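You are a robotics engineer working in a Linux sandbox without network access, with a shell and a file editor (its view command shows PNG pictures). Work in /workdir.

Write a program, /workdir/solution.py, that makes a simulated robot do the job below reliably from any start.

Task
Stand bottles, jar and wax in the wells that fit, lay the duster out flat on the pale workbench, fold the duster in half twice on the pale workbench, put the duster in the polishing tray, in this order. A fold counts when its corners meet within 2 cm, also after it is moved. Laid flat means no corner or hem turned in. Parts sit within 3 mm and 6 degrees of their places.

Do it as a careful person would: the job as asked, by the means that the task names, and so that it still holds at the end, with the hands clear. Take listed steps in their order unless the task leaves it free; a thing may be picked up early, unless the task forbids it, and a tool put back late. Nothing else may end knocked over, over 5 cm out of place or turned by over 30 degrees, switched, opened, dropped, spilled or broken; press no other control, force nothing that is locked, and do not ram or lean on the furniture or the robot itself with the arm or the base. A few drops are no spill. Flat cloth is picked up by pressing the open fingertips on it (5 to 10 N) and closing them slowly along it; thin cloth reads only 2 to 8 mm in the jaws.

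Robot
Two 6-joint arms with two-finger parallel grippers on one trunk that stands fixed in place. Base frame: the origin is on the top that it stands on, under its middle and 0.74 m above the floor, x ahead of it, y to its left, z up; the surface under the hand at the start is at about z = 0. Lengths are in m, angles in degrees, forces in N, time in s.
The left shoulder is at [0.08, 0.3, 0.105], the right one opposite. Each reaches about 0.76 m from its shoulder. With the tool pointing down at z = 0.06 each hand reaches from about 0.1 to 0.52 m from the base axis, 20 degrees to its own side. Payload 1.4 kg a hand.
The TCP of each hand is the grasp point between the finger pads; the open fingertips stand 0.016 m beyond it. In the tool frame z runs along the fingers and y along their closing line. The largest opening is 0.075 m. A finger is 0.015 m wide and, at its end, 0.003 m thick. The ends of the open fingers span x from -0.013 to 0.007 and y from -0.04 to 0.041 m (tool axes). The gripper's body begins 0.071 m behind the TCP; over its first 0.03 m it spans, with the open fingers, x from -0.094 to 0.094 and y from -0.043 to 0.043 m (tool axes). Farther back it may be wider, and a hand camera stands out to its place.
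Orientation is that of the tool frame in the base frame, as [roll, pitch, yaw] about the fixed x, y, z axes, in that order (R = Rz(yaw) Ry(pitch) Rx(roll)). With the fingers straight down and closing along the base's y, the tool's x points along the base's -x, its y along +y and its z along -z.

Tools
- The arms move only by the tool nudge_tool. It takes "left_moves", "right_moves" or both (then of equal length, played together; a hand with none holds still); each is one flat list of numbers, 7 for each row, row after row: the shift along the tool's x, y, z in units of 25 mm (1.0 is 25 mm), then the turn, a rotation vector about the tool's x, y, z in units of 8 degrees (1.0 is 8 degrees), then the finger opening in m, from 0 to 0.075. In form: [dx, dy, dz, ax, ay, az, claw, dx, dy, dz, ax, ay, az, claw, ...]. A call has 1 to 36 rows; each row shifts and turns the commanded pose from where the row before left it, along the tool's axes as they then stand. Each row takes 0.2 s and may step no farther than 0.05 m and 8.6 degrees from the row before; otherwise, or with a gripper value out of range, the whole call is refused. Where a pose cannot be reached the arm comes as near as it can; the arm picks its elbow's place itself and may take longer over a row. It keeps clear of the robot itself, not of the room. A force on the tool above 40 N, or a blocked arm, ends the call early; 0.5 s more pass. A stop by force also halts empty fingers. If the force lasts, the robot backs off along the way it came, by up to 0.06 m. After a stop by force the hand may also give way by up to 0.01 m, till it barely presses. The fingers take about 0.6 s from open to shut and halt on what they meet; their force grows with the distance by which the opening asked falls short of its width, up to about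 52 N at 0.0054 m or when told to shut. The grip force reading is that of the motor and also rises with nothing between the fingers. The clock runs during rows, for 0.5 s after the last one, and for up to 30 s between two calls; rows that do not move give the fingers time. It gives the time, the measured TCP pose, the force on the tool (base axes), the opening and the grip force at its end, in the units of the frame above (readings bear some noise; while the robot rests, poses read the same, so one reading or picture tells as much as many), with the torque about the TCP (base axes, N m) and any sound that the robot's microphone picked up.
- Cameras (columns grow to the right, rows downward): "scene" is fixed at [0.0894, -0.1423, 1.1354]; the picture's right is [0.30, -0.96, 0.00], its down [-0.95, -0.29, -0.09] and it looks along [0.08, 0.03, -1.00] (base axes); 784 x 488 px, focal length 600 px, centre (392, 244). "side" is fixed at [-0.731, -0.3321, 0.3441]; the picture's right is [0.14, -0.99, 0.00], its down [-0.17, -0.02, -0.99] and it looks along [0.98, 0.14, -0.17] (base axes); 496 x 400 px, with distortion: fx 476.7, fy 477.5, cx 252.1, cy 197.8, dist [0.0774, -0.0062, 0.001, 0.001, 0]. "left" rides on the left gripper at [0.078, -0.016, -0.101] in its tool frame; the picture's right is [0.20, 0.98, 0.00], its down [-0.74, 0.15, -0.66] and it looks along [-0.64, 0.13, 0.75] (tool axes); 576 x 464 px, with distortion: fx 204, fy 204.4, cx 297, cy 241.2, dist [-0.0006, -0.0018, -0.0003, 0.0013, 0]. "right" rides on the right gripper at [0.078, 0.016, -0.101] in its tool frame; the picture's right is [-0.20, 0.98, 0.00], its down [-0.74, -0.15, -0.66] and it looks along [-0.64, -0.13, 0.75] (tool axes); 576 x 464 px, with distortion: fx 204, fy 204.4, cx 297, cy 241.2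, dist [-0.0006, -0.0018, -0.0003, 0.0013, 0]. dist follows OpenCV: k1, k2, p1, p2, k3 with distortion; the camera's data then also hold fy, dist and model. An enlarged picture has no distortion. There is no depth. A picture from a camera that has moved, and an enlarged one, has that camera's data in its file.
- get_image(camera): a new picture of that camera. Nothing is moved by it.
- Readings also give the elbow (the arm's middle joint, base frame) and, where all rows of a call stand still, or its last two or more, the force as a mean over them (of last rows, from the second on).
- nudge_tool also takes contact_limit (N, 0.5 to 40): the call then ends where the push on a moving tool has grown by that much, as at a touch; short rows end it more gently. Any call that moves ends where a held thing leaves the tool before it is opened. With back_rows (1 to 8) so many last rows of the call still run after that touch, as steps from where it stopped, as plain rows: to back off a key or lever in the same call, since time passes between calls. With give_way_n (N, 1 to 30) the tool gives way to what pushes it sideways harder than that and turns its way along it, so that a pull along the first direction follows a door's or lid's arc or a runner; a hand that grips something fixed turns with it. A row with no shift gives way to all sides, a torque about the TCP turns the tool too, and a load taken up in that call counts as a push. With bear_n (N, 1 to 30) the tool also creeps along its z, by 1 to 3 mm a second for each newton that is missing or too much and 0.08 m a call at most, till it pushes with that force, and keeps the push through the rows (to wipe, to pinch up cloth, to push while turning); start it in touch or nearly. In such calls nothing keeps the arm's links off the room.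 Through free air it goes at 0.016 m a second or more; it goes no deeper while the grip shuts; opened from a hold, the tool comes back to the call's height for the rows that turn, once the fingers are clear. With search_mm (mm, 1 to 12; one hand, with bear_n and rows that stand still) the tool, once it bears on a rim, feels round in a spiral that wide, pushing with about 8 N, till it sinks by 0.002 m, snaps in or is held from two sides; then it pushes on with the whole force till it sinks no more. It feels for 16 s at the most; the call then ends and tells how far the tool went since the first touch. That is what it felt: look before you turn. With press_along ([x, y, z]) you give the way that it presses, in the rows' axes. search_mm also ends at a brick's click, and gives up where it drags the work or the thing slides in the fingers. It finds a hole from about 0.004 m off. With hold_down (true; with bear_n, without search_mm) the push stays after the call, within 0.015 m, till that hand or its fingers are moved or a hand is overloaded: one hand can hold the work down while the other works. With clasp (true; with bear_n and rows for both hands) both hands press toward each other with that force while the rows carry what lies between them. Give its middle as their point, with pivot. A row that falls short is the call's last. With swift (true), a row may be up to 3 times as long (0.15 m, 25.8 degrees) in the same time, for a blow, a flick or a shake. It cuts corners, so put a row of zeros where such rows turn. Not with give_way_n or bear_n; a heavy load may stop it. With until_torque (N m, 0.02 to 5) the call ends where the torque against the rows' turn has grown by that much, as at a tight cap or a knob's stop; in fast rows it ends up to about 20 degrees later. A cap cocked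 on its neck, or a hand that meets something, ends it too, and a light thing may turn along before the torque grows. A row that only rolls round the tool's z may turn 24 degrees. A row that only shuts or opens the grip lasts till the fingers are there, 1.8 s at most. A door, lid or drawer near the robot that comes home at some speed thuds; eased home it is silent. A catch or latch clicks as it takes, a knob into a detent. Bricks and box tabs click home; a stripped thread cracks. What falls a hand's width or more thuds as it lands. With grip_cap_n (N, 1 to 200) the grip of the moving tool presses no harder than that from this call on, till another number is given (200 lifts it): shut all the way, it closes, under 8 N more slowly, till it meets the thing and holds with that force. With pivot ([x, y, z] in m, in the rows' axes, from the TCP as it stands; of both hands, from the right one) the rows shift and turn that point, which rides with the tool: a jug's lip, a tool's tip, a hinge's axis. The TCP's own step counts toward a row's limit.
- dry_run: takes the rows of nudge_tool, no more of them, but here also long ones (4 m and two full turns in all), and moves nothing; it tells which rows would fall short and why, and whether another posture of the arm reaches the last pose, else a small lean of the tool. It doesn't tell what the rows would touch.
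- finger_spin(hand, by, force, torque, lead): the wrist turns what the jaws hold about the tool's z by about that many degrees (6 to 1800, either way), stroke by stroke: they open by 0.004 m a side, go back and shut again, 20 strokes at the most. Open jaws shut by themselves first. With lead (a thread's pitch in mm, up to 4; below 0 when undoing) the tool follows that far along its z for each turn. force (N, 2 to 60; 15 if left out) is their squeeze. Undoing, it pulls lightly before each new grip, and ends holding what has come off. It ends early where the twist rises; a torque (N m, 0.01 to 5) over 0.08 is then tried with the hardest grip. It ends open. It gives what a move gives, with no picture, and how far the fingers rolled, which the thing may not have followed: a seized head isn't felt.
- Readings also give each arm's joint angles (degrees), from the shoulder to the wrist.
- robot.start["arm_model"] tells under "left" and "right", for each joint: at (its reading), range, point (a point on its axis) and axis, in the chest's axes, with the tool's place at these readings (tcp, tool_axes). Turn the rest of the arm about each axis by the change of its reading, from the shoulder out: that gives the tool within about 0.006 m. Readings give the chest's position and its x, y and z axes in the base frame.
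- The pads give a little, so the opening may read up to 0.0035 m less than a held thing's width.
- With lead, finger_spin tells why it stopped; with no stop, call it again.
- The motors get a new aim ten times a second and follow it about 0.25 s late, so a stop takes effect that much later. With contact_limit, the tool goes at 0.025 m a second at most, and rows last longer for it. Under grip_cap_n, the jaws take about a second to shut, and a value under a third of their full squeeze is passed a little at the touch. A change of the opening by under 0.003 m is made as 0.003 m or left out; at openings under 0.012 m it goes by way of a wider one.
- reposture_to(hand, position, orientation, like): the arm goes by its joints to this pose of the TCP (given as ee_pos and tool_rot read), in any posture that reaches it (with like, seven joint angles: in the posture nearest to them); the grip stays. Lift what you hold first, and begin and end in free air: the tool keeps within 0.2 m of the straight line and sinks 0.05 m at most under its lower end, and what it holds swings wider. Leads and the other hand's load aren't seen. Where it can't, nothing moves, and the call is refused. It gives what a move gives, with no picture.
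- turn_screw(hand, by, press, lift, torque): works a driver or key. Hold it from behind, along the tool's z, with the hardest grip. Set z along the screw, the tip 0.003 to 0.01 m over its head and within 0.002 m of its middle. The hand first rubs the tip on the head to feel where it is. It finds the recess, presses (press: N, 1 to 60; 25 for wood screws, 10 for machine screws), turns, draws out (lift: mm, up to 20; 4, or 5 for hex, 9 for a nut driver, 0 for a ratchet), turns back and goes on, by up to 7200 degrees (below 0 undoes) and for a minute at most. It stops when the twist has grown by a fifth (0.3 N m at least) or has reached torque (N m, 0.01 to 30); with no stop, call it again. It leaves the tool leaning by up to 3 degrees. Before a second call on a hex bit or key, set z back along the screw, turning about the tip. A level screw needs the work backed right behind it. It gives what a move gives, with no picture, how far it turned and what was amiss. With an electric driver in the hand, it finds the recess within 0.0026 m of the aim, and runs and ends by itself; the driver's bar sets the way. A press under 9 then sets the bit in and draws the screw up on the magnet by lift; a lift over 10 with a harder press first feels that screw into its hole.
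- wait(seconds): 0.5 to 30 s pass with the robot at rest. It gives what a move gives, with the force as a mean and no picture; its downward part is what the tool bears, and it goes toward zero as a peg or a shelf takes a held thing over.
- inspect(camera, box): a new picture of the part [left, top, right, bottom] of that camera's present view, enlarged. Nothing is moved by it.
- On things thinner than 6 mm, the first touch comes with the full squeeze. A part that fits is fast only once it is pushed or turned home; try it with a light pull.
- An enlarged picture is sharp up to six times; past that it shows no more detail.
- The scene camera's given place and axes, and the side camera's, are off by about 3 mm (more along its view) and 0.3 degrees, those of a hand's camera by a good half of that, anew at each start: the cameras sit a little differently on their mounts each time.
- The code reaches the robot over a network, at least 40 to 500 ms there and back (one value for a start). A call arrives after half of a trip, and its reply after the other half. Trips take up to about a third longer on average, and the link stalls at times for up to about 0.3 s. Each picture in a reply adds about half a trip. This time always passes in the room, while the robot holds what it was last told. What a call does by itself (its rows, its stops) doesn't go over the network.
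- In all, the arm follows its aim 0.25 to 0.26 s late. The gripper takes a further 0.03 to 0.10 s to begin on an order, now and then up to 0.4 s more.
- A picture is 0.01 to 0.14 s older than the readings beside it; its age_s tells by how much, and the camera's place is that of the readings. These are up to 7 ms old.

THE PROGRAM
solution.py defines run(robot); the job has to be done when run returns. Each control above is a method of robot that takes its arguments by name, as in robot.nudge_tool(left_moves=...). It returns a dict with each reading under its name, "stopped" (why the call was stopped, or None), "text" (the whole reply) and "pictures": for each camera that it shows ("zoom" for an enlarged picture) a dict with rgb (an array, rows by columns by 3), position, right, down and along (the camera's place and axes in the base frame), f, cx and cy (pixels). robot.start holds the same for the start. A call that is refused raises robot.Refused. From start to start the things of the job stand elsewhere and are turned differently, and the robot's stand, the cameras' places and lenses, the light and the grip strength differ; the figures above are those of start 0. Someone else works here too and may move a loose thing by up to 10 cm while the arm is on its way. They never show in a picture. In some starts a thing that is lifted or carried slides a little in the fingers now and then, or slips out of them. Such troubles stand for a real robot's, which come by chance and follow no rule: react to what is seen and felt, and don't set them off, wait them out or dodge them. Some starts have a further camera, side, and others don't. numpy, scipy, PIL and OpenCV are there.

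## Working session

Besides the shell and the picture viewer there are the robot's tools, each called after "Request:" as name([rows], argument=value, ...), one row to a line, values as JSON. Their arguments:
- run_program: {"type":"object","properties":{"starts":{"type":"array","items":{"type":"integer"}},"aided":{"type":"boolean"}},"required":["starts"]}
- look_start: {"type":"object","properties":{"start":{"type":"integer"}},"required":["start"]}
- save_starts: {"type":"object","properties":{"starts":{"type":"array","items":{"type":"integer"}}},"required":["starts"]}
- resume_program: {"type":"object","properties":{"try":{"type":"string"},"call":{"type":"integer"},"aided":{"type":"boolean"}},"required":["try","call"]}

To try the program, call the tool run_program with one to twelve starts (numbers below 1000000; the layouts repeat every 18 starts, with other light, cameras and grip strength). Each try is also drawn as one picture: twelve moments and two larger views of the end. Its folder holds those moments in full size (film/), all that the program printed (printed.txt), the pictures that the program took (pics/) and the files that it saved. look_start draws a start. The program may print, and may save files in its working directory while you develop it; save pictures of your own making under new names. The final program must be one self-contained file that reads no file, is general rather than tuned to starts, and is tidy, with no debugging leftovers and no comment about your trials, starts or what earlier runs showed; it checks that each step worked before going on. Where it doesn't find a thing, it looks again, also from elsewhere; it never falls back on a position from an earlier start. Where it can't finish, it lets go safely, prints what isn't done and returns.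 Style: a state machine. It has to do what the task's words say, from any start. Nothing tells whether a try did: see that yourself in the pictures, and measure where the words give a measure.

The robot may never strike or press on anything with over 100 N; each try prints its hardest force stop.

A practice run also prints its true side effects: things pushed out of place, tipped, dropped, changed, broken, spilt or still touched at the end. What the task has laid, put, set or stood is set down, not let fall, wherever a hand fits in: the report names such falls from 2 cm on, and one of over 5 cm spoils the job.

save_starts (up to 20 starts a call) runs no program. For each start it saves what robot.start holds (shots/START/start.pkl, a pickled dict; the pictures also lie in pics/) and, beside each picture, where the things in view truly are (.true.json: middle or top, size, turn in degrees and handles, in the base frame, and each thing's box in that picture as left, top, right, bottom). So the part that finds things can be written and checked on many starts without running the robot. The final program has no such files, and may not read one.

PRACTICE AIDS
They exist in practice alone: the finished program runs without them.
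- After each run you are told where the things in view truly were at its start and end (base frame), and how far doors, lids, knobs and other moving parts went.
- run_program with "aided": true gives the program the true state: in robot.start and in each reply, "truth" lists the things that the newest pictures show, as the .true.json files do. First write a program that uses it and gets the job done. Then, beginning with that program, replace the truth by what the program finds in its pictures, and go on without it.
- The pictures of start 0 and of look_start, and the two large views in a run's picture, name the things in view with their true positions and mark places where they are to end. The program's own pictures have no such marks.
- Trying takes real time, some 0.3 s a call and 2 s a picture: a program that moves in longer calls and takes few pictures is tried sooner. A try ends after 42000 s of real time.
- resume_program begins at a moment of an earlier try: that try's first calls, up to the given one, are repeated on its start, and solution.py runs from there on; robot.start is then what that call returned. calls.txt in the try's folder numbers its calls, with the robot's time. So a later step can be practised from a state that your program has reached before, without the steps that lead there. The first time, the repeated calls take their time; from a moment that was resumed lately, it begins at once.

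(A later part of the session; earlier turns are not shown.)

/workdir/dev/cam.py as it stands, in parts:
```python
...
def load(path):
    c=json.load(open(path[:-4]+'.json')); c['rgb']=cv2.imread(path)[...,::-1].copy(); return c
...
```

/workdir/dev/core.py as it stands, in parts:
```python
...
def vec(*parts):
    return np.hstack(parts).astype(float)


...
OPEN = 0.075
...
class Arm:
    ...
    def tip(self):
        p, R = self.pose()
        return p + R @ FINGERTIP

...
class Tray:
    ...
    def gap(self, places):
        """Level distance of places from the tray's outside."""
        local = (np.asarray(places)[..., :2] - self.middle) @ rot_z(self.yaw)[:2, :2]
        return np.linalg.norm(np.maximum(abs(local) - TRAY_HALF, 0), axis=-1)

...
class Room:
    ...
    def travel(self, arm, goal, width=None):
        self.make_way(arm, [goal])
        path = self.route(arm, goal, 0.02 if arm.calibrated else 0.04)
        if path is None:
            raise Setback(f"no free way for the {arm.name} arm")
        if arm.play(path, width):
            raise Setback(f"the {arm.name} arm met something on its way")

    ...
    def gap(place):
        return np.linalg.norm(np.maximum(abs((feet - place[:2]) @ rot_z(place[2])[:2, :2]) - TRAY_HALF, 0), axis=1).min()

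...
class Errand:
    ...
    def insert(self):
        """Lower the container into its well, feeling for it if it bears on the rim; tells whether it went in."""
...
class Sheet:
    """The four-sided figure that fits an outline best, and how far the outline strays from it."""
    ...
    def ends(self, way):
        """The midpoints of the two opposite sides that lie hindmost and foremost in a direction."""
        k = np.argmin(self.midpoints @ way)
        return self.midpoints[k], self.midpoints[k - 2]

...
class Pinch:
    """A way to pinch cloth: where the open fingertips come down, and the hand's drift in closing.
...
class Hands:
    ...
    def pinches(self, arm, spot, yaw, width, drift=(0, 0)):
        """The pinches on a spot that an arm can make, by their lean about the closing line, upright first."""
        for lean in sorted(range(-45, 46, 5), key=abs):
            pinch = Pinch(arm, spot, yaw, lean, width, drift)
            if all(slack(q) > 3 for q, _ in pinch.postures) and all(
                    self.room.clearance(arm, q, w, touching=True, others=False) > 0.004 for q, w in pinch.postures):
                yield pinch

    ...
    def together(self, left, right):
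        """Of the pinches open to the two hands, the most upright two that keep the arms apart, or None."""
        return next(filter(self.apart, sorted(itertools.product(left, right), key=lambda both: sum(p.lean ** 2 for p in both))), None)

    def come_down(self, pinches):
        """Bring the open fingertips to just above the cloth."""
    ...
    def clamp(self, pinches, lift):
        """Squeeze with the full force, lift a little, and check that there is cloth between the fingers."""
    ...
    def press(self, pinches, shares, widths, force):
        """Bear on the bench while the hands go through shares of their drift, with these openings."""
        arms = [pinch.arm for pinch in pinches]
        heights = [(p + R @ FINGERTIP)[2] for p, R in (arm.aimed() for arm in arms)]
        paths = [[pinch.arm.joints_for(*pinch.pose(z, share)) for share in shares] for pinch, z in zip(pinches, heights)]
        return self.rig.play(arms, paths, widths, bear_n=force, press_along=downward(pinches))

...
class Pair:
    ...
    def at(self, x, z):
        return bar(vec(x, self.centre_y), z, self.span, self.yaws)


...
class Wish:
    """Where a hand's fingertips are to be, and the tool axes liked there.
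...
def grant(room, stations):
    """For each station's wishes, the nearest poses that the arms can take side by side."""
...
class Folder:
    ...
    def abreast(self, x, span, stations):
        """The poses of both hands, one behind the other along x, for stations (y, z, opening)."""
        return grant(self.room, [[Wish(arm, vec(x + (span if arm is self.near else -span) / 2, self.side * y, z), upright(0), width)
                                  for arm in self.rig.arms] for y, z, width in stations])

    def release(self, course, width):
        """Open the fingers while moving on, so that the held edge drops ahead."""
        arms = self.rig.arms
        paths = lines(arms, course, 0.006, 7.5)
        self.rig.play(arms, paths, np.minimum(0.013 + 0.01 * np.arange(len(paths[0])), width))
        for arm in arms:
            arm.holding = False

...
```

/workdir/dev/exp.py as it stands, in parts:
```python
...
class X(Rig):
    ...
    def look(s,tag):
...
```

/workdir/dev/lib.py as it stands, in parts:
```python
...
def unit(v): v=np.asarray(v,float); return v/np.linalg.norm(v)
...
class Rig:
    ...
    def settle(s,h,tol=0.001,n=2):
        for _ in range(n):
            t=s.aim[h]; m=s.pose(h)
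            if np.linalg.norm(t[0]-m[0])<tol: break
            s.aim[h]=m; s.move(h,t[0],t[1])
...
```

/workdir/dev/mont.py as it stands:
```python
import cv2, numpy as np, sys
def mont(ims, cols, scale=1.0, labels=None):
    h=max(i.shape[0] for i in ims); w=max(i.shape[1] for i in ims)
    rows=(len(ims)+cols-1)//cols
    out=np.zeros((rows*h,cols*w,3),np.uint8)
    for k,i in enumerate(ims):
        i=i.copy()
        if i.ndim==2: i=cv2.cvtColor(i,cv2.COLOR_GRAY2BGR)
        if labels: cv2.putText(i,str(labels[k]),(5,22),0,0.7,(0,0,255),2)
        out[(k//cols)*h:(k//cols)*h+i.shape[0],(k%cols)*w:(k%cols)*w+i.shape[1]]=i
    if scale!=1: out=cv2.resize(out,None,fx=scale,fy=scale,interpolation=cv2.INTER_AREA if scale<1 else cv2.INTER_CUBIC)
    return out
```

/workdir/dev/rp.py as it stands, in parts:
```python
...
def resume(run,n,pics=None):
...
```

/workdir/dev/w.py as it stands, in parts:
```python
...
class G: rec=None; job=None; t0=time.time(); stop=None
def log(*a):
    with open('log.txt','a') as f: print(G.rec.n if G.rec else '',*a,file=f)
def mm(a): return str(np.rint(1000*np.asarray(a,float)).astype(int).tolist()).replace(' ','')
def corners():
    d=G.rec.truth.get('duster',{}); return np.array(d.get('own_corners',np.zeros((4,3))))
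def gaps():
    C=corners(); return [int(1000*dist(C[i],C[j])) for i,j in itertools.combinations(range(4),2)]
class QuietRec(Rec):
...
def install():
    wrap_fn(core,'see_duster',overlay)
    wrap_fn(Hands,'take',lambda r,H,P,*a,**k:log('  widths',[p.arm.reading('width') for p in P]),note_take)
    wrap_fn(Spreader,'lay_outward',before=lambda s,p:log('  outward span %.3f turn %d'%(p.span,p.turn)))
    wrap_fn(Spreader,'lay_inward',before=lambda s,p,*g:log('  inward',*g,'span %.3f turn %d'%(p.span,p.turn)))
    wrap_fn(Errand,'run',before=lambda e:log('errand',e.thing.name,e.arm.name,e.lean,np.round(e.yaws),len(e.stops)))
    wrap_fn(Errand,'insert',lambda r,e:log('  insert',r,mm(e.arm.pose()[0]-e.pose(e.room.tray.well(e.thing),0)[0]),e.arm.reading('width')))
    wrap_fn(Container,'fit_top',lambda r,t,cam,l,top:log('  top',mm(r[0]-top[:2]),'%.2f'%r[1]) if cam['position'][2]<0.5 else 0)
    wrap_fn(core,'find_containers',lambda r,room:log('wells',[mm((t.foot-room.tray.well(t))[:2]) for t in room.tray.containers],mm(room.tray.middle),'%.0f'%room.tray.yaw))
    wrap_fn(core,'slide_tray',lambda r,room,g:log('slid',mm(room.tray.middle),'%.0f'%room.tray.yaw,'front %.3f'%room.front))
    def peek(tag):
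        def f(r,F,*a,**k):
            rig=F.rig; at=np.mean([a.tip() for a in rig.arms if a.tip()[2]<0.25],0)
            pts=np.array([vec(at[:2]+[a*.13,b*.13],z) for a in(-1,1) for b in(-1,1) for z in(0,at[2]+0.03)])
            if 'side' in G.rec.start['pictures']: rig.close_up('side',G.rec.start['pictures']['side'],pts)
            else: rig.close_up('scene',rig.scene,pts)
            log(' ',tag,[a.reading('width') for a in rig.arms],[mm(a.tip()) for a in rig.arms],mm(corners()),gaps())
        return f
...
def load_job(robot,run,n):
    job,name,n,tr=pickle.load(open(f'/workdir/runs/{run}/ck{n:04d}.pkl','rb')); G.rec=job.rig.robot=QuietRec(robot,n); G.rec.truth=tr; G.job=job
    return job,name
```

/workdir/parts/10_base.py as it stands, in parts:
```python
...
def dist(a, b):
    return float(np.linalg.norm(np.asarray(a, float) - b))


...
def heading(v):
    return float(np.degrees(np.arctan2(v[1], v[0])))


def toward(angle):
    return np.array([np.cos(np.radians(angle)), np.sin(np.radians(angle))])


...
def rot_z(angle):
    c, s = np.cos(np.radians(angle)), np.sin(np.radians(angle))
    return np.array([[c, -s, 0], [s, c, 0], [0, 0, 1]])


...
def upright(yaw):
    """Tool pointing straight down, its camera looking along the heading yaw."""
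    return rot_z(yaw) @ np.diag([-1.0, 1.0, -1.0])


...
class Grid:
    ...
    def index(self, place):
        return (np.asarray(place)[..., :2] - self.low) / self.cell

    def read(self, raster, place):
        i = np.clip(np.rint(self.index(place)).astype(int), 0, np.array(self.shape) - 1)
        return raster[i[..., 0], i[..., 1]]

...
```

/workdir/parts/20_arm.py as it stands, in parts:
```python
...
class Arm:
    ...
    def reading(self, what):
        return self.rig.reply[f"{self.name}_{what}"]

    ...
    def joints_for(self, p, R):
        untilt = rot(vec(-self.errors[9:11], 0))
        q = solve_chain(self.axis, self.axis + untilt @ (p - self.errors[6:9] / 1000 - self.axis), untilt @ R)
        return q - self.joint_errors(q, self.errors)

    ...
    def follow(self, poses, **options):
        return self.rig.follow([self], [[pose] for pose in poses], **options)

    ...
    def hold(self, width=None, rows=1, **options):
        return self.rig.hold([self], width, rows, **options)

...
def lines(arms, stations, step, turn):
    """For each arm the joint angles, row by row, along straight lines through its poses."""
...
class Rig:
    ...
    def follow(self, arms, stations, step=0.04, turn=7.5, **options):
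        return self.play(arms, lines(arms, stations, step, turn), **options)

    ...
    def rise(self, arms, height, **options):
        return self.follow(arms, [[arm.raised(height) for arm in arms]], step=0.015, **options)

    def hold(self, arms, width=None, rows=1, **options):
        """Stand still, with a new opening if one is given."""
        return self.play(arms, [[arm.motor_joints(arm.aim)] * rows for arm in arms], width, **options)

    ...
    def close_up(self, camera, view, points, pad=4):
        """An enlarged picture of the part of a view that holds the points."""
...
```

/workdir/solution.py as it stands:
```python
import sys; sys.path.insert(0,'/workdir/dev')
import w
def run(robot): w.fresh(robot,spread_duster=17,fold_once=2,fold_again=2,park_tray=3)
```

```bash
cd /workdir && cat dev/rp.py dev/smoke.py dev/ed.py dev/t13.py; ls runs/077*/ | head -60 | tr '\n' ' '
```

```text
"""offline replay of one state from a checkpoint, with a fake robot"""
from t13 import *
from smoke import Fake
def resume(run,n,pics=None):
    job,name,n,tr=ck(run,n); st=dict(job.rig.reply); st['pictures']={'scene':job.rig.scene}
    f=Fake(st); fs=sorted(x for x in glob.glob(f'/workdir/runs/{run}/v*scenez.png') if int(x.split('/v')[-1][:4])>n)
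    if fs: f.pic=load(fs[0])
    G.rec=job.rig.robot=QuietRec(f,n,save=False); G.rec.truth=tr; G.job=job
    for a in job.rig.arms: f.pose[a.name]=a.aim
    os.makedirs('/tmp/off',exist_ok=True); os.chdir('/tmp/off')
    return job,name,f
from w import *
from t12 import setup
from scipy.spatial.transform import Rotation as Ro
class Fake:
    Refused=RuntimeError
    def __init__(s,st):
        s.start=st; s.rep=dict(st); s.pic=st['pictures']['scene']; s.thick=0.0019; s.rows=0
        s.pose={n:(np.array(st[n+'_ee_pos']),Ro.from_euler('xyz',st[n+'_tool_rot'],degrees=True).as_matrix()) for n in('left','right')}
    def nudge_tool(s,**k):
        s.rep=dict(s.rep,stopped=None,text='',truth=None)
        for n in('left','right'):
            p,R=s.pose[n]
            for r in np.reshape(k.get(n+'_moves',[]),(-1,7)):
                lim=3 if k.get('swift') else 1; s.rows+=1
                assert np.linalg.norm(r[:3])*.025<=.05*lim and np.linalg.norm(r[3:6])*8<=8.6*lim and 0<=r[6]<=.075,r
                p=p+R@r[:3]*.025; R=R@rot(r[3:6]*8); s.rep[n+'_width']=max(r[6],s.thick)
            s.pose[n]=p,R; s.rep[n+'_ee_pos']=p; s.rep[n+'_tool_rot']=Ro.from_matrix(R).as_euler('xyz',degrees=True)
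        return s.rep
    def wait(s,**k): return s.rep
    def get_image(s,camera,**k): return {'pictures':{camera:s.start['pictures'][camera] if camera!='scene' else s.pic},'truth':s.pic.get('truth')}
    def inspect(s,**k): return {'pictures':{'zoom':s.pic},'truth':s.pic.get('truth')}
def make(s,parked=True):
    os.makedirs('/tmp/off',exist_ok=True); os.chdir('/tmp/off')
    rig,tray,room,T=setup(s); fake=Fake(rig.robot.start); G.rec=QuietRec(fake,save=False); job=Job(G.rec); job.tray.put(vec(tray.middle,tray.yaw))
    job.tray.find_containers(rig.scene); job.room.survey(rig.scene); job.room.open_side=room.open_side
    for a in job.rig.arms: a.calibrated=True
    P=job.room.grid.places(); job.room.bare|=(abs(P[...,1])<0.55)&(P[...,0]<job.room.front); job.room.survey(rig.scene)
    if parked:
        for t in job.tray.containers: t.foot=job.tray.well(t)
        job.tray.put(vec(0.28,-0.295*room.open_side,tray.yaw+wrap(90-tray.yaw,180))); job.spreader=Spreader(job.hands)
    return job,fake
if __name__=='__main__':
    install()
    if 'e' in sys.argv[1]:
        job,fake=make(9,False); Container.fit_top=lambda t,c,l,top:(top[:2],1)
        for k in range(4):
            e=next_errand(job.room); fake.thick=2*e.thing.radius; e.run(); e.thing.foot=job.tray.well(e.thing)
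    if 'f' in sys.argv[1]:
      for s in range(36):
        job,fake=make(s); t0=time.time(); room=job.room
        try:
            o=search_duster(room); o=outline_in(room,fake.pic,o.rim.min(0)-.05,o.rim.max(0)+.05,level=0.015); job.spreader.toss(o)
            pts=patch((0.1,min(-0.17*room.open_side,0.3*room.open_side)),(0.55,max(-0.17*room.open_side,0.3*room.open_side))); room.clear_view(pts)
            cover=in_picture(fake.pic,project(fake.pic,patch((0.11,-0.17),(0.5,0.22),15))).mean()
            print(s,'ok %.1fs'%(time.time()-t0),[room.hidden(a,a.motor_joints(),pts).mean().round(2) for a in job.rig.arms],cover)
        except Setback as e: print(s,e)
    if 's' in sys.argv[1]:
        for f in [f for r in('029','037','038','039','040','041') for f in sorted(glob.glob(f'/workdir/runs/{r}_start9/v*scenez.png'))][::2]:
            job,fake=make(9); fake.pic=load(f); t0=time.time(); G.rec.note(fake.pic)
            for a in job.rig.arms: job.room.stand_aside(a,lambda q:-abs(q[0]))
            try: o=outline_in(job.room,fake.pic,(0.05,-0.2),(0.56,0.4)); job.spreader.step(o); print(f[14:],'%.2f'%o.share,'%.1fs'%(time.time()-t0))
            except Setback as e: print(f[14:],e)
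import re
def sub(f,a,b,n=1):
    p='/workdir/parts/'+f; t=open(p).read(); assert t.count(a)>=1,(f,a); assert n==0 or t.count(a)==n,(f,a,t.count(a)); open(p,'w').write(t.replace(a,b))
def between(f,a,b,new):
    p='/workdir/parts/'+f; t=open(p).read(); i=t.index(a); j=t.index(b,i+1) if b else len(t); open(p,'w').write(t[:i]+new+t[j:])
import sys; sys.path.insert(0,'/workdir/dev')
from w import *
def ck(run,n): return pickle.load(open(f'/workdir/runs/{run}/ck{n:04d}.pkl','rb'))
def pic(run,name):
    c=json.load(open(f'/workdir/runs/{run}/{name}.json')); c={k:(np.array(v) if k in('position','right','down','along') else v) for k,v in c.items()}
    c['rgb']=cv2.imread(f'/workdir/runs/{run}/{name}.png')[...,::-1].copy(); return c
calls.txt film.png o0971_0.png o0988_1.png o1040_2.png o1092_3.png printed.txt solution.py v0971_scenez.json v0971_scenez.png v0988_scenez.json v0988_scenez.png v0994_scene.json v0994_scene.png v0996_leftz.json v0996_leftz.png v0997_scene.json v0997_scene.png v0999_leftz.json v0999_leftz.png v1000_scene.json v1000_scene.png v1003_leftz.json v1003_leftz.png v1004_scene.json v1004_scene.png v1006_leftz.json v1006_leftz.png v1007_scene.json v1007_scene.png v1011_leftz.json v1011_leftz.png v1012_scene.json v1012_scene.png v1019_scene.json v1019_scene.png v1021_rightz.json v1021_rightz.png v1022_scene.json v1022_scene.png v1024_rightz.json v1024_rightz.png v1025_scene.json v1025_scene.png v1028_rightz.json v1028_rightz.png v1029_scene.json v1029_scene.png v1031_rightz.json v1031_rightz.png v1032_scene.json v1032_scene.png v1036_rightz.json v1036_rightz.png v1037_scene.json v1037_scene.png v1040_scenez.json v1040_scenez.png v1045_scene.json v1045_scene.png 
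```

```bash
cd /workdir && python3 - <<'E'
import sys; sys.path.insert(0,'dev')
from mont import *
import glob,os
fs=[f'runs/085_start{s}/v0{n}_sidez.png' for s,ns in((3,(335,354,357)),(9,(347,366,369)),(9,(538,555,558))) for n in ns]
print([cv2.imread(f).shape for f in fs])
cv2.imwrite('view/m.png',mont([cv2.imread(f) for f in fs],3,0.75,[f[5:] for f in fs]))
E
cat runs/080*/solution.py; cat runs/080*/printed.txt | cut -c1-200 | head -40; ls runs/080*/ | grep png | tr '\n' ' '
```

```text
[(394, 496, 3), (394, 496, 3), (394, 496, 3), (394, 496, 3), (394, 496, 3), (394, 496, 3), (394, 496, 3), (394, 496, 3), (394, 496, 3)]
import sys; sys.path.insert(0,'/workdir/dev')
from sp import *
def run(robot):
    V=variant()
    x=X(robot,'063_start9',968); H=x.H; rig=x.rig; x.show=0; x.look('0'); L,R=x.A; C0=x.C
    C,E=sorted(strip_mid(x),key=lambda p:p[0]); v=unit(E-C); spot=x.o.on_check_line(E-0.018*v,-v); w=0.075
    p=next(p for lean in (0,3,6,9,12) for p in [Pinch(L,spot,heading(v),lean,w)] if slack(L.joints_for(*p.pose(0.012)))>3); print(p.lean)
    hover=lambda z,w:grant(H,[Wish(L,vec(spot,z),p.R,w)])[0][0]
    x.room.travel(L,L.joints_for(*hover(0.06,w)),w); L.follow([p.pose(0.014)],step=0.02); L.settle(*p.pose(0.014)); L.follow([p.pose(0.006)],step=0.008)
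    ends=[(0.045,0.04),(0.04,),(0.05,0.05,0.045)][V]
    for k,end in enumerate(ends):
        if k: L.hold(w,3)
        H.stroke([p],[w]*10+list(np.arange(w,end-0.001,-0.005))+[end],8); peek(x,'stroke',spot,C0=C0)
        L.follow([p.pose(0.009)],step=0.008); L.hold(); peek(x,'lifted',spot,C0=C0)
    ws=list(np.arange(end-0.008,0.013,-0.008))+[0,0,0]
    L.hold(np.array(ws),len(ws)); L.hold(rows=2,grip_cap_n=40); L.hold(grip_cap_n=200); peek(x,'shut',spot,C0=C0)
    L.follow([hover(0.07,0)],step=0.015); peek(x,'up',vec(spot,0.03),C0=C0)
    L.follow([hover(0.16,0)],step=0.015); peek(x,'high',vec(spot,0.06),0.12,C0=C0)
variant 0
969 0 [[409,-153,1],[411,206,1],[411,205,6],[410,-145,1]] 0.5 0.50 
0
978 stroke [0.0451, 0.0198] [[13,20,0],[11,-18,0],[11,-17,0],[12,19,0]]
981 lifted [0.0454, 0.0198] [[13,20,0],[11,-17,0],[11,-17,0],[12,18,0]]
984 stroke [0.0387, 0.0198] [[25,41,0],[22,-37,0],[23,-37,-1],[23,39,0]]
987 lifted [0.0384, 0.0198] [[24,41,0],[22,-37,0],[23,-37,-1],[23,39,0]]
991 shut [0.0035, 0.0198] [[29,49,0],[24,-43,0],[25,-43,-1],[27,48,0]]
993 up [0.0035, 0.0198] [[35,73,0],[32,-70,0],[33,-69,-1],[33,72,0]]
995 high [0.0035, 0.0198] [[52,168,22],[37,-196,21],[52,-180,20],[45,160,30]]
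film.png o0969_0.png v0969_scenez.png v0977_side.png v0978_sidez.png v0981_sidez.png v0984_sidez.png v0987_sidez.png v0991_sidez.png v0993_sidez.png v0995_sidez.png z0978_stroke.png z0981_lifted.png z0984_stroke.png z0987_lifted.png z0991_shut.png z0993_up.png z0995_high.png 
```

View /workdir/view/m.png

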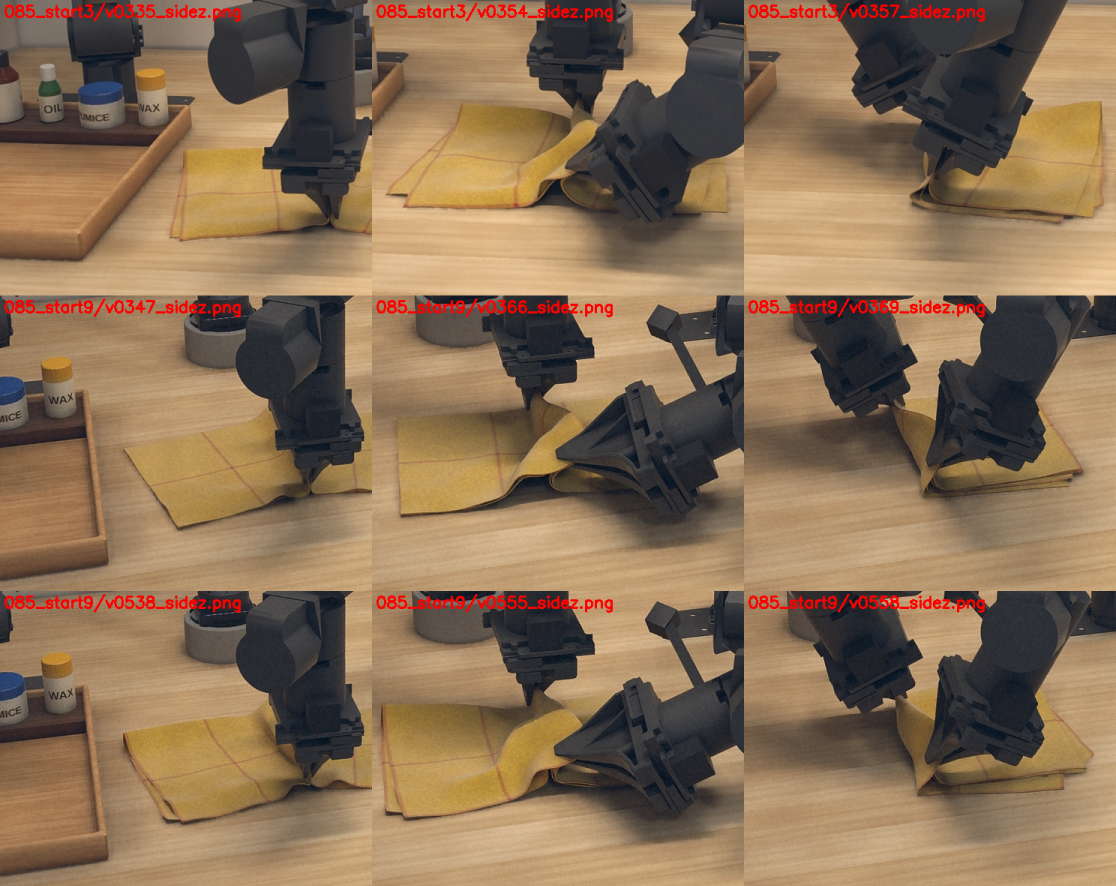

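```bash
cd /workdir && for s in 9 0; do grep '==' runs/085_start$s/log.txt | awk '{gsub("t=","",$4); if(NR>1) printf "%s %d/%d; ", substr(n,1,8), $4-t, $6-w; n=$3;t=$4;w=$6}'; echo; done; python3 -c "
import json
t=json.load(open('runs/085_start9/v0374_scenez.json'))['truth']
for x in t:
    if x['name']=='duster': print(x)
"; sed -n 328,336p runs/085_start9/calls.txt | cut -c1-150; nproc; uptime
```

```text
survey 9/16; calibrat 83/82; stand_co 27/29; stand_co 29/30; stand_co 48/61; stand_co 27/31; stand_co 3/3; park_tra 54/74; fetch_du 53/267; spread_d 38/112; spread_d 71/249; spread_d 48/202; spread_d 42/134; spread_d 58/172; spread_d 6/5; fold_onc 33/115; fold_aga 86/375; bring_tr 18/50; bring_tr 2/3; park_tra 3/2; fetch_du 0/0; spread_d 56/268; spread_d 57/169; spread_d 51/175; spread_d 46/157; spread_d 59/200; spread_d 6/5; fold_onc 30/105; fold_aga 83/324; bring_tr 6/4; park_tra 3/2; fetch_du 0/0; spread_d 43/154; spread_d 39/144; spread_d 59/207; spread_d 43/150; 
survey 9/16; calibrat 86/84; stand_co 66/91; stand_co 31/31; stand_co 76/110; stand_co 41/49; stand_co 34/35; stand_co 2/3; park_tra 57/76; fetch_du 46/192; spread_d 67/275; spread_d 60/169; spread_d 79/212; spread_d 7/6; fold_onc 49/123; fold_aga 101/385; bring_tr 28/49; 
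{'name': 'duster', 'centre': [0.291, 0.065, 0.003], 'corners': [[0.372, -0.023, 0.001], [0.37, 0.153, 0.004], [0.193, 0.152, 0.001], [0.198, -0.025, 0.008]], 'top_z': 0.019, 'own_corners': [[0.37, 0.153, 0.004], [0.379, 0.141, 0.004], [0.387, 0.134, 0.001], [0.37, 0.152, 0.007]], 'lies_open': 0.26}
328 626.4 s nudge_tool
329 627.7 s nudge_tool
330 628.9 s nudge_tool
331 633.3 s nudge_tool
332 636.0 s nudge_tool
333 636.2 s inspect
334 641.5 s nudge_tool
335 643.0 s nudge_tool
336 643.8 s nudge_tool
2
 18:46:43 up  1:18,  0 users,  load average: 0.06, 0.03, 0.00
```

```bash
cd /workdir
sed -i 's/lambda r,room,g:log/lambda r,room,g,*a:log/' dev/w.py
cat > dev/f2.py <<'E'
from w import *
def peek(F,tag,at,size=0.2,top=0.06):
    rig=F.rig; pts=np.array([vec(at[:2]+np.array([a*.11,b*size]),z) for a in(-1,1) for b in(-1,1) for z in(0,top)])
    if 'side' in G.side: rig.close_up('side',G.side['side'],pts)
    else: rig.close_up('scene',rig.scene,pts)
    log(' ',tag,[a.reading('width') for a in rig.arms],[mm(a.tip()) for a in rig.arms],mm(corners()),gaps())
def ridge(F,outline,gather=0.07,bias=0.0,force=7):
    sheet=Sheet(outline); right,left=sheet.ends(vec(0,1)); along=unit(left-right); middle=sheet.middle+bias*toward(heading(along)-90)
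    P=[Pinch(arm,middle+arm.side*(0.078+gather/2)*along,heading(along)-90,0,OPEN,-arm.side*gather/2*along) for arm in F.rig.arms]
    log('ridge gap',mm(F.hands.gap([p.arm.joints_for(*p.pose(0,1)) for p in P],OPEN)))
    F.hands.come_down(P)
    steps=np.linspace(0,1,9); F.hands.press(P,vec([0]*9,steps,1,1),None,force)
    peek(F,'pushed',middle)
    F.rig.rise(F.rig.arms,0.07); peek(F,'left',middle)
def straddle(F,outline,z=0.011,bias=0.0):
    sheet=Sheet(outline); closed,loose=sheet.ends(vec(1,0)); across=unit(loose-closed); off=vec(0,bias*F.side)
    spots={F.near:loose-0.018*across+off,F.far:closed+0.02*across+off}
    P=F.hands.together(*(F.hands.pinches(arm,spots[arm],heading(across),OPEN) for arm in F.rig.arms))
    log('straddle',[(mm(p.spot),p.lean) for p in P]); arms=F.rig.arms
    high=grant(F.room,[[Wish(p.arm,vec(p.spot,0.09),p.R,OPEN) for p in P]])[0]
    for p,pose in zip(P,high): F.room.travel(p.arm,p.arm.joints_for(*pose),OPEN)
    F.rig.follow(arms,[[p.pose(0.05) for p in P]],step=0.015); F.rig.settle(arms,[p.pose(0.05) for p in P])
    F.rig.follow(arms,[[p.pose(z) for p in P]],step=0.01); F.rig.settle(arms,[p.pose(z) for p in P]); peek(F,'down',sheet.middle)
    F.rig.hold(arms,vec(np.arange(0.069,0.0125,-0.007),0,0,0),12); F.hands.clamp(P,0.0); peek(F,'shut',sheet.middle)
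    return P
def lay(F,P,L=0.153):
    spots=[p.spot for p in P]; (x,y),span=np.mean(spots,0)*[1,F.side],dist(*spots)+0.003; arms=F.rig.arms
    lift=[(y,z,0) for z in(0.03,0.08,0.13,L+0.025)]
    lay=[(y,z,0) for y,z in((0.1,L+0.025),(0.18,L+0.022),(0.265,L+0.018),(0.26,L+0.003),(0.17,L-0.022),(0.11,0.09),(0.06,0.045),(0.025,0.015))]
    leave=[(0.01,0.02,0.03),(-0.02,0.022,0.03),(-0.045,0.028,0.03),(-0.05,0.07,0.03)]
    course=F.abreast(x,span,lift+lay+leave)
    F.hands.run(arms,lines(arms,course[:4]+course[3:4]*3,0.02,7.5)); peek(F,'hang',vec(x,y*F.side),0.12,0.2)
    F.hands.run(arms,lines(arms,course[4:7]+course[6:7]*3,0.025,7.5)); peek(F,'out',vec(x,0.25*F.side),0.12,0.2)
    F.hands.run(arms,lines(arms,course[7:9],0.015,7.5)); peek(F,'touch',vec(x,0.2*F.side),0.12,0.16)
    F.hands.run(arms,lines(arms,course[9:-4],0.02,7.5))
    F.release(course[-4:],0.03)
def start(robot,run,n):
    job,name=load_job(robot,run,n); G.side={'side':load(glob.glob(f'/workdir/shots/{run.split("start")[1]}/pics/*side.png')[0])} if glob.glob(f'/workdir/shots/{run.split("start")[1]}/pics/*side.png') else {}
    G.rec.start=dict(G.rec.start,pictures=dict(G.rec.start.get('pictures',{}),**G.side)); install(); return job
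E
cat > solution.py <<'E'
import sys; sys.path.insert(0,'/workdir/dev')
from f2 import *
def run(robot):
    job=start(robot,'085_start9',330); F=job.folder
    ridge(F,job.look()); P=straddle(F,job.look()); lay(F,P); job.look()
E
ls shots/9/pics; cat > /tmp/t.py <<'E'
from rp import *
import f2
job,name,f=resume('085_start9',330); G.side={}; G.rec.start['pictures']={'scene':job.rig.scene}; install()
F=job.folder; t=time.time(); f2.ridge(F,job.look()); P=f2.straddle(F,job.look()); f2.lay(F,P); print(time.time()-t,f.rows)
E
rm -f /tmp/off/log.txt; dev/py /tmp/t.py; cut -c1-150 /tmp/off/log.txt
```

```text
000_left.json
000_left.png
000_left.true.json
000_right.json
000_right.png
000_right.true.json
000_scene.json
000_scene.png
000_scene.true.json
000_side.json
000_side.png
000_side.true.json
333 see [[374,205,1],[373,-152,1],[374,-155,4],[374,199,6]] 0.51 top 0.006 share 0.50 [353,176,356,176] stray 5 whole 1 [357, 360, 7, 4, 351, 354]
333 ridge gap -24
339   pushed [np.float64(0.075), np.float64(0.075)] ['[291,103,7]', '[291,-53,7]'] [[374,205,1],[373,-152,1],[374,-155,4],[374,199,6]] [357, 360, 7, 4
341   left [np.float64(0.075), np.float64(0.075)] ['[291,103,77]', '[291,-53,77]'] [[374,205,1],[373,-152,1],[374,-155,4],[374,199,6]] [357, 360, 7, 4
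344 see [[374,205,1],[373,-152,1],[374,-155,4],[374,199,6]] 0.51 top 0.006 share 0.50 [353,176,356,176] stray 4 whole 1 [357, 360, 7, 4, 351, 354]Traceback (most recent call last):
  File "/tmp/t.py", line 4, in <module>
    F=job.folder; t=time.time(); f2.ridge(F,job.look()); P=f2.straddle(F,job.look()); f2.lay(F,P); print(time.time()-t,f.rows)
                                                           ~~~~~~~~~~~^^^^^^^^^^^^^^
  File "/workdir/dev/f2.py", line 19, in straddle
    log('straddle',[(mm(p.spot),p.lean) for p in P]); arms=F.rig.arms
                                                 ^
TypeError: 'NoneType' object is not iterable
```

```bash
cd /workdir && cat > /tmp/t.py <<'E'
from rp import *
job,name,f=resume('085_start9',330); H=job.hands; L,R=job.rig.arms
def best(spL,spR,yL,yR,w):
    P=H.together(H.pinches(L,spL,yL,w),H.pinches(R,spR,yR,w)); return None if P is None else (P[0].lean,P[1].lean)
for w in (0.075,0.04):
  for yaw in (0,-30,-45,-60,-90,-120):
    print(w,yaw,[(s,best(vec(.29,.025+s/2),vec(.29,.025-s/2),yaw,-yaw,w)) for s in(0.22,0.18,0.15,0.12,0.1,0.08)])
for w in (0.075,0.06,0.05):
  for y in (0.025,0.08,0.14):
    print('abreast',w,y,[(a,b,best(vec(.356,y),vec(.218,y),a,b,w)) for a,b in((0,0),(-180,0),(-10,10),(10,10),(-10,-10),(-20,20),(-20,-20),(20,20))])
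E
dev/py /tmp/t.py; cat runs/082*/solution.py | head -40
```

```text
0.075 0 [(0.22, (0, 0)), (0.18, (-10, 10)), (0.15, None), (0.12, None), (0.1, None), (0.08, None)]
0.075 -30 [(0.22, (10, 10)), (0.18, (0, 30)), (0.15, None), (0.12, None), (0.1, None), (0.08, None)]
0.075 -45 [(0.22, (10, 10)), (0.18, (5, 35)), (0.15, (40, 40)), (0.12, None), (0.1, None), (0.08, None)]
0.075 -60 [(0.22, (10, 15)), (0.18, (25, 25)), (0.15, (40, 30)), (0.12, None), (0.1, None), (0.08, None)]
0.075 -90 [(0.22, (10, 15)), (0.18, (15, 20)), (0.15, (20, 25)), (0.12, (35, 30)), (0.1, None), (0.08, None)]
0.075 -120 [(0.22, (10, 15)), (0.18, (25, 25)), (0.15, (40, 30)), (0.12, None), (0.1, None), (0.08, None)]
0.04 0 [(0.22, (0, 0)), (0.18, (-10, 10)), (0.15, (-15, 25)), (0.12, None), (0.1, None), (0.08, None)]
0.04 -30 [(0.22, (10, 10)), (0.18, (0, 25)), (0.15, (0, 35)), (0.12, None), (0.1, None), (0.08, None)]
0.04 -45 [(0.22, (10, 10)), (0.18, (10, 25)), (0.15, (0, 40)), (0.12, None), (0.1, None), (0.08, None)]
0.04 -60 [(0.22, (10, 15)), (0.18, (10, 25)), (0.15, (35, 20)), (0.12, None), (0.1, None), (0.08, None)]
0.04 -90 [(0.22, (10, 15)), (0.18, (15, 20)), (0.15, (20, 25)), (0.12, (35, 30)), (0.1, None), (0.08, None)]
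0.04 -120 [(0.22, (10, 15)), (0.18, (20, 15)), (0.15, (35, 20)), (0.12, None), (0.1, None), (0.08, None)]
abreast 0.075 0.025 [(0, 0, None), (-180, 0, None), (-10, 10, None), (10, 10, None), (-10, -10, None), (-20, 20, None), (-20, -20, None), (20, 20, None)]
abreast 0.075 0.08 [(0, 0, None), (-180, 0, None), (-10, 10, None), (10, 10, None), (-10, -10, None), (-20, 20, None), (-20, -20, None), (20, 20, None)]
abreast 0.075 0.14 [(0, 0, None), (-180, 0, None), (-10, 10, None), (10, 10, None), (-10, -10, None), (-20, 20, None), (-20, -20, None), (20, 20, None)]
abreast 0.06 0.025 [(0, 0, None), (-180, 0, None), (-10, 10, None), (10, 10, None), (-10, -10, None), (-20, 20, None), (-20, -20, None), (20, 20, None)]
abreast 0.06 0.08 [(0, 0, None), (-180, 0, None), (-10, 10, None), (10, 10, None), (-10, -10, None), (-20, 20, None), (-20, -20, None), (20, 20, (-15, 40))]
abreast 0.06 0.14 [(0, 0, None), (-180, 0, None), (-10, 10, None), (10, 10, None), (-10, -10, None), (-20, 20, None), (-20, -20, None), (20, 20, None)]
abreast 0.05 0.025 [(0, 0, None), (-180, 0, None), (-10, 10, None), (10, 10, None), (-10, -10, None), (-20, 20, None), (-20, -20, None), (20, 20, None)]
abreast 0.05 0.08 [(0, 0, None), (-180, 0, None), (-10, 10, None), (10, 10, None), (-10, -10, None), (-20, 20, None), (-20, -20, None), (20, 20, (-15, 40))]
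abreast 0.05 0.14 [(0, 0, None), (-180, 0, None), (-10, 10, None), (10, 10, None), (-10, -10, None), (-20, 20, None), (-20, -20, None), (20, 20, None)]
import sys; sys.path.insert(0,'/workdir/dev')
from sp import *
def run(robot):
    x=X(robot,'063_start9',968); H=x.H; rig=x.rig; x.show=0; x.look('0'); L,R=x.A; off=os.getcwd()=='/tmp/off'
    m=sorted(strip_mid(x),key=lambda p:p[0]); push_cloth(H,vec((m[0]+m[1])/2,heading(m[1]-m[0])+90),vec(0.31,0.05,135),slant=27); x.look('1'); print(x.gaps()); x.ck(); C0=x.C
    if off: x.o.on_check_line=lambda p,a:p
    pair=fold_pick(x,strip_mid(x) if not off else [vec(.373,.113),vec(.247,-.013)],0.022,0.075); P=pair.pinches; print([(p.spot,p.yaw,p.lean) for p in P])
    gather(x,P,C0=C0); x.ck()
    mid=(P[0].spot+P[1].spot)/2; span=pair.span+0.004
    H.warm=None
    rig.follow(x.A,granted(H,[barw(x,mid,z,span,pair.turn) for z in(0.05,0.11,0.17)],True),step=0.02); peek(x,'hang',vec(mid,0.07),0.12)
    st=[barw(x,mid+(vec(0.52,0.12)-mid)*t,0.17,span,pair.turn*(1-t),30*t) for t in(.33,.67,1)]
    st+=[barw(x,vec(a,0.12),z,span,0,30) for a,z in((0.52,0.145),(0.42,0.1),(0.34,0.055),(0.3,0.025),(0.28,0.012))]
    rig.follow(x.A,granted(H,st,True),step=0.025); peek(x,'laid',vec(0.33,0.12),0.12); x.ck()
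    rig.follow(x.A,granted(H,[barw(x,vec(0.28,0.12),0.011,span,0,30,w=w,finger=1) for w in(0.013,0.024,0.03)],True),width=np.array([0.013,0.024,0.03]))
    for a in x.A: a.holding=False
    peek(x,'open',vec(0.33,0.12),0.12)
    rig.follow(x.A,granted(H,[barw(x,vec(a,0.12),z,span,0,t,w=0.03,finger=1) for a,z,t in((0.25,0.012,25),(0.22,0.016,20),(0.22,0.06,10))],True),step=0.012)
    x.look('2'); print(x.gaps(),x.rec.truth['duster']['top_z']); peek(x,'packet',vec(0.32,0.12),0.12); x.ck()
```

```bash
cd /workdir && cat > /tmp/t.py <<'E'
from rp import *
job,name,f=resume('085_start9',330); H=job.hands; L,R=job.rig.arms
def ang(Rm):
    yaw=heading(Rm[:,1])-90; roll=np.degrees(np.arcsin(Rm[2,1])); z=rot_z(-yaw)@Rm[:,2]
    return 'yaw%4d roll%4d lean%4d'%(yaw,roll,np.degrees(np.arctan2(z[0],-z[2])))
for y in (0.025,0.1):
 for give in((4,10,12),(3,10,4)):
  for wl,wr in((0,0),(OPEN,OPEN),(0,OPEN),(OPEN,0)):
   for z in(0.022,):
    try: c=grant(job.room,[[Wish(L,vec(.358,y,z),upright(0),wl,give),Wish(R,vec(.218,y,z),upright(0),wr,give)]])[0]; print(y,give,wl,wr,z,'|',ang(c[0][1]),'|',ang(c[1][1]))
    except Setback as e: print(y,give,wl,wr,z,'no')
for y,z in((0.265,0.17),(0.17,0.13),(0.06,0.045),(-0.05,0.07),(-0.2,0.024)):
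    c=grant(job.room,[[Wish(L,vec(.358,y,z),upright(0),0),Wish(R,vec(.218,y,z),upright(0),0)]])[0]; print(y,z,'|',ang(c[0][1]),'|',ang(c[1][1]))
E
dev/py /tmp/t.py
```

```text
0.025 (4, 10, 12) 0 0 0.022 | yaw   0 roll -26 lean  -3 | yaw  -3 roll  27 lean  -3
0.025 (4, 10, 12) 0.075 0.075 0.022 | yaw   8 roll -17 lean -25 | yaw   0 roll   2 lean  16
0.025 (4, 10, 12) 0 0.075 0.022 | yaw   8 roll -17 lean -25 | yaw   0 roll   2 lean  16
0.025 (4, 10, 12) 0.075 0 0.022 | yaw   0 roll -26 lean  -3 | yaw  -3 roll  27 lean  -3
0.025 (3, 10, 4) 0 0 0.022 | yaw   2 roll  -6 lean -13 | yaw   1 roll   2 lean  30
0.025 (3, 10, 4) 0.075 0.075 0.022 | yaw   4 roll  -8 lean -16 | yaw   6 roll   7 lean  27
0.025 (3, 10, 4) 0 0.075 0.022 | yaw   4 roll  -8 lean -16 | yaw   6 roll   7 lean  27
0.025 (3, 10, 4) 0.075 0 0.022 | yaw   2 roll  -6 lean -13 | yaw   1 roll   2 lean  30
0.1 (4, 10, 12) 0 0 0.022 | yaw  -2 roll -26 lean   1 | yaw  -4 roll  26 lean  -5
0.1 (4, 10, 12) 0.075 0.075 0.022 | yaw   6 roll -15 lean -23 | yaw   2 roll  12 lean  16
0.1 (4, 10, 12) 0 0.075 0.022 | yaw   6 roll -15 lean -23 | yaw   2 roll  12 lean  16
0.1 (4, 10, 12) 0.075 0 0.022 | yaw  -2 roll -26 lean   1 | yaw  -4 roll  26 lean  -5
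0.1 (3, 10, 4) 0 0 0.022 | yaw   2 roll  -3 lean -15 | yaw   7 roll  10 lean  29
0.1 (3, 10, 4) 0.075 0.075 0.022 | yaw   3 roll -11 lean -20 | yaw   2 roll  12 lean  22
0.1 (3, 10, 4) 0 0.075 0.022 | yaw   3 roll -11 lean -20 | yaw   2 roll  12 lean  22
0.1 (3, 10, 4) 0.075 0 0.022 | yaw   2 roll  -3 lean -15 | yaw   7 roll  10 lean  29
0.265 0.17 | yaw  -6 roll -21 lean  14 | yaw   1 roll  37 lean   6
0.17 0.13 | yaw   0 roll -28 lean  -5 | yaw  -3 roll  24 lean  -5
0.06 0.045 | yaw  -1 roll -26 lean   0 | yaw  -4 roll  26 lean  -6
-0.05 0.07 | yaw  -2 roll -27 lean   0 | yaw  -3 roll  26 lean  -3
-0.2 0.024 | yaw  -5 roll -30 lean   4 | yaw   0 roll  23 lean   1
```

```bash
cd /workdir && python3 - <<'E'
t=open('dev/f2.py').read()
i=t.index('def ridge'); j=t.index('def start')
new='''GIVE=(3,10,4)
def ridge(F,outline,gather=0.07,bias=0.0,force=7,end=0.09):
    sheet=Sheet(outline); right,left=sheet.ends(vec(0,1)); along=unit(left-right); middle=sheet.middle+bias*toward(heading(along)-90)
    P=F.hands.together(*(F.hands.pinches(arm,middle+arm.side*(end+gather/2)*along,heading(along)-90,OPEN,-arm.side*gather/2*along) for arm in F.rig.arms))
    log('ridge',[(mm(p.spot),p.lean) for p in P])
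    F.hands.come_down(P)
    steps=np.linspace(0,1,9); F.hands.press(P,vec([0]*9,steps,1,1),None,force)
    peek(F,'pushed',middle)
    F.rig.rise(F.rig.arms,0.07); peek(F,'left',middle)
def wishes(F,spots,z,w,yaw=0): return [Wish(arm,vec(spots[arm is F.near],z),upright(yaw),w,GIVE) for arm in F.rig.arms]
def straddle(F,outline,z=0.02,bias=0.0):
    sheet=Sheet(outline); closed,loose=sheet.ends(vec(1,0)); across=unit(loose-closed); off=vec(0,bias*F.side); arms=F.rig.arms
    spots=[closed+0.022*across+off,loose-0.019*across+off]
    course=grant(F.room,[wishes(F,spots,h,OPEN,heading(across)) for h in(z,0.045,0.07,0.09)])[::-1]
    log('straddle',mm(spots))
    for arm,pose in zip(arms,course[0]): F.room.travel(arm,arm.joints_for(*pose),OPEN)
    F.rig.follow(arms,course[1:3],step=0.015); F.rig.settle(arms,course[2])
    F.rig.follow(arms,course[3:],step=0.01); F.rig.settle(arms,course[3]); peek(F,'down',sheet.middle)
    F.rig.hold(arms,vec(np.arange(0.069,0.0125,-0.007),0,0,0),12); F.rig.hold(arms,rows=2,grip_cap_n=40); F.rig.hold(arms,grip_cap_n=200); peek(F,'shut',sheet.middle)
    for a in arms: a.holding=True
    return spots
def abreast(F,x,span,stations):
    return grant(F.room,[wishes(F,[vec(x+k*span/2,F.side*y) for k in(-1,1)],z,w) for y,z,w in stations])
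def lay(F,spots,L=0.15):
    (x,y),span=np.mean(spots,0)*[1,F.side],dist(*spots)+0.003; arms=F.rig.arms
    lift=[(y,z,0) for z in(0.04,0.08,0.13,L+0.025)]
    lay=[(y,z,0) for y,z in((0.1,L+0.025),(0.18,L+0.022),(0.265,L+0.018),(0.26,L+0.003),(0.17,L-0.022),(0.11,0.09),(0.06,0.045),(0.025,0.015))]
    leave=[(0.01,0.02,0.03),(-0.02,0.022,0.03),(-0.045,0.028,0.03),(-0.05,0.07,0.03)]
    course=abreast(F,x,span,lift+lay+leave)
    F.hands.run(arms,lines(arms,course[:4]+course[3:4]*3,0.02,7.5)); peek(F,'hang',vec(x,y*F.side),0.12,0.2)
    F.hands.run(arms,lines(arms,course[4:7]+course[6:7]*3,0.025,7.5)); peek(F,'out',vec(x,0.25*F.side),0.12,0.2)
    F.hands.run(arms,lines(arms,course[7:9],0.015,7.5)); peek(F,'touch',vec(x,0.2*F.side),0.12,0.16)
    F.hands.run(arms,lines(arms,course[9:-4],0.02,7.5))
    F.release(course[-4:],0.03)
'''
open('dev/f2.py','w').write((t[:i]+new+t[j:]).replace("[a.reading('width') for a in rig.arms]","[float(a.reading('width')) for a in rig.arms]"))
E
cat > /tmp/t.py <<'E'
from rp import *
import f2
job,name,f=resume('085_start9',330); G.side={}; G.rec.start['pictures']={'scene':job.rig.scene}; install()
F=job.folder; t=time.time(); f2.ridge(F,job.look()); P=f2.straddle(F,job.look()); f2.lay(F,P); print(time.time()-t,f.rows)
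E
rm -f /tmp/off/log.txt; dev/py /tmp/t.py; cut -c1-110 /tmp/off/log.txt
```

```text
6.072717189788818 384
333 see [[374,205,1],[373,-152,1],[374,-155,4],[374,199,6]] 0.51 top 0.006 share 0.50 [353,176,356,176] stray 
333 ridge [('[291,150]', -10), ('[291,-100]', 10)]
339   pushed [0.075, 0.075] ['[291,115,7]', '[291,-65,7]'] [[374,205,1],[373,-152,1],[374,-155,4],[374,199,6]]
341   left [0.075, 0.075] ['[291,115,77]', '[291,-65,77]'] [[374,205,1],[373,-152,1],[374,-155,4],[374,199,6]]
344 see [[374,205,1],[373,-152,1],[374,-155,4],[374,199,6]] 0.51 top 0.006 share 0.50 [353,176,356,176] stray 
344 straddle [[225,25],[360,26]]
350   down [0.075, 0.075] ['[360,26,20]', '[225,25,20]'] [[374,205,1],[373,-152,1],[374,-155,4],[374,199,6]] [
354   shut [0.0019, 0.0019] ['[360,26,20]', '[225,25,20]'] [[374,205,1],[373,-152,1],[374,-155,4],[374,199,6]]
356   hang [0.0019, 0.0019] ['[361,25,175]', '[224,25,175]'] [[374,205,1],[373,-152,1],[374,-155,4],[374,199,6
358   out [0.0019, 0.0019] ['[361,265,168]', '[224,265,168]'] [[374,205,1],[373,-152,1],[374,-155,4],[374,199,
360   touch [0.0019, 0.0019] ['[361,170,128]', '[224,170,128]'] [[374,205,1],[373,-152,1],[374,-155,4],[374,19
362   laid [0.0019, 0.0019] ['[361,25,15]', '[224,25,15]'] [[374,205,1],[373,-152,1],[374,-155,4],[374,199,6]]
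364   released [np.float64(0.03), np.float64(0.03)] ['[361,-50,70]', '[224,-50,70]'] [[374,205,1],[373,-152,1]
```

Request:
resume_program(try="085_start9", call=330, aided=true)

```text
start 9: the program crashed; ended at 688 s after 31 calls; force stops 0; side effects: none; picture: runs/086_start9/film.png
truly, at the start (base frame, m): polishing tray middle [0.243, -0.012, 0.014], turned 29.0 degrees; shellac bottle middle [0.284, 0.028, 0.054], turned 29.0 degrees; oil bottle middle [0.244, -0.119, 0.046], turned 29.0 degrees; pumice jar middle [0.323, -0.065, 0.034], turned 29.0 degrees; wax stick middle [0.201, -0.029, 0.044], turned 29.0 degrees; duster middle [0.294, 0.571, 0.017], its own corners [[0.241, 0.458, 0.001], [0.215, 0.587, 0.001], [0.411, 0.645, 0.001], [0.406, 0.59, 0.001]], 27% lying open; pale workbench top [0.16, 0.345, 0.0], turned -90.0 degrees; polishing tray top [0.26, -0.043, 0.006], turned 29.0 degrees
truly, at the end (base frame, m): polishing tray middle [0.279, -0.295, 0.014], turned 90.0 degrees; shellac bottle middle [0.162, -0.38, 0.054], turned 61.0 degrees; oil bottle middle [0.162, -0.325, 0.046], turned 78.0 degrees; pumice jar middle [0.162, -0.265, 0.034], turned 86.0 degrees; wax stick middle [0.162, -0.205, 0.044], turned 97.0 degrees; duster middle [0.285, 0.03, 0.003], its own corners [[0.362, 0.185, 0.001], [0.369, -0.127, 0.001], [0.369, -0.129, 0.006], [0.363, 0.179, 0.006]], 44% lying open; pale workbench top [0.16, 0.345, 0.0], turned -90.0 degrees; polishing tray top [0.315, -0.295, 0.006], turned 90.0 degrees
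Traceback (most recent call last):
  File "solution.py", line 5, in run
    ridge(F,job.look()); P=straddle(F,job.look()); lay(F,P); job.look()
                                                   ~~~^^^^^
  File "/workdir/dev/f2.py", line 36, in lay
    F.hands.run(arms,lines(arms,course[:4]+course[3:4]*3,0.02,7.5)); peek(F,'hang',vec(x,y*F.side),0.12,0.2)
    ~~~~~~~~~~~^^^^^^^^^^^^^^^^^^^^^^^^^^^^^^^^^^^^^^^^^^^^^^^^^^^^
  File "/workdir/dev/core.py", line 1643, in run
    raise Setback(stopped or "the duster slipped out of the fingers")
core.Setback: the duster slipped out of the fingers
```

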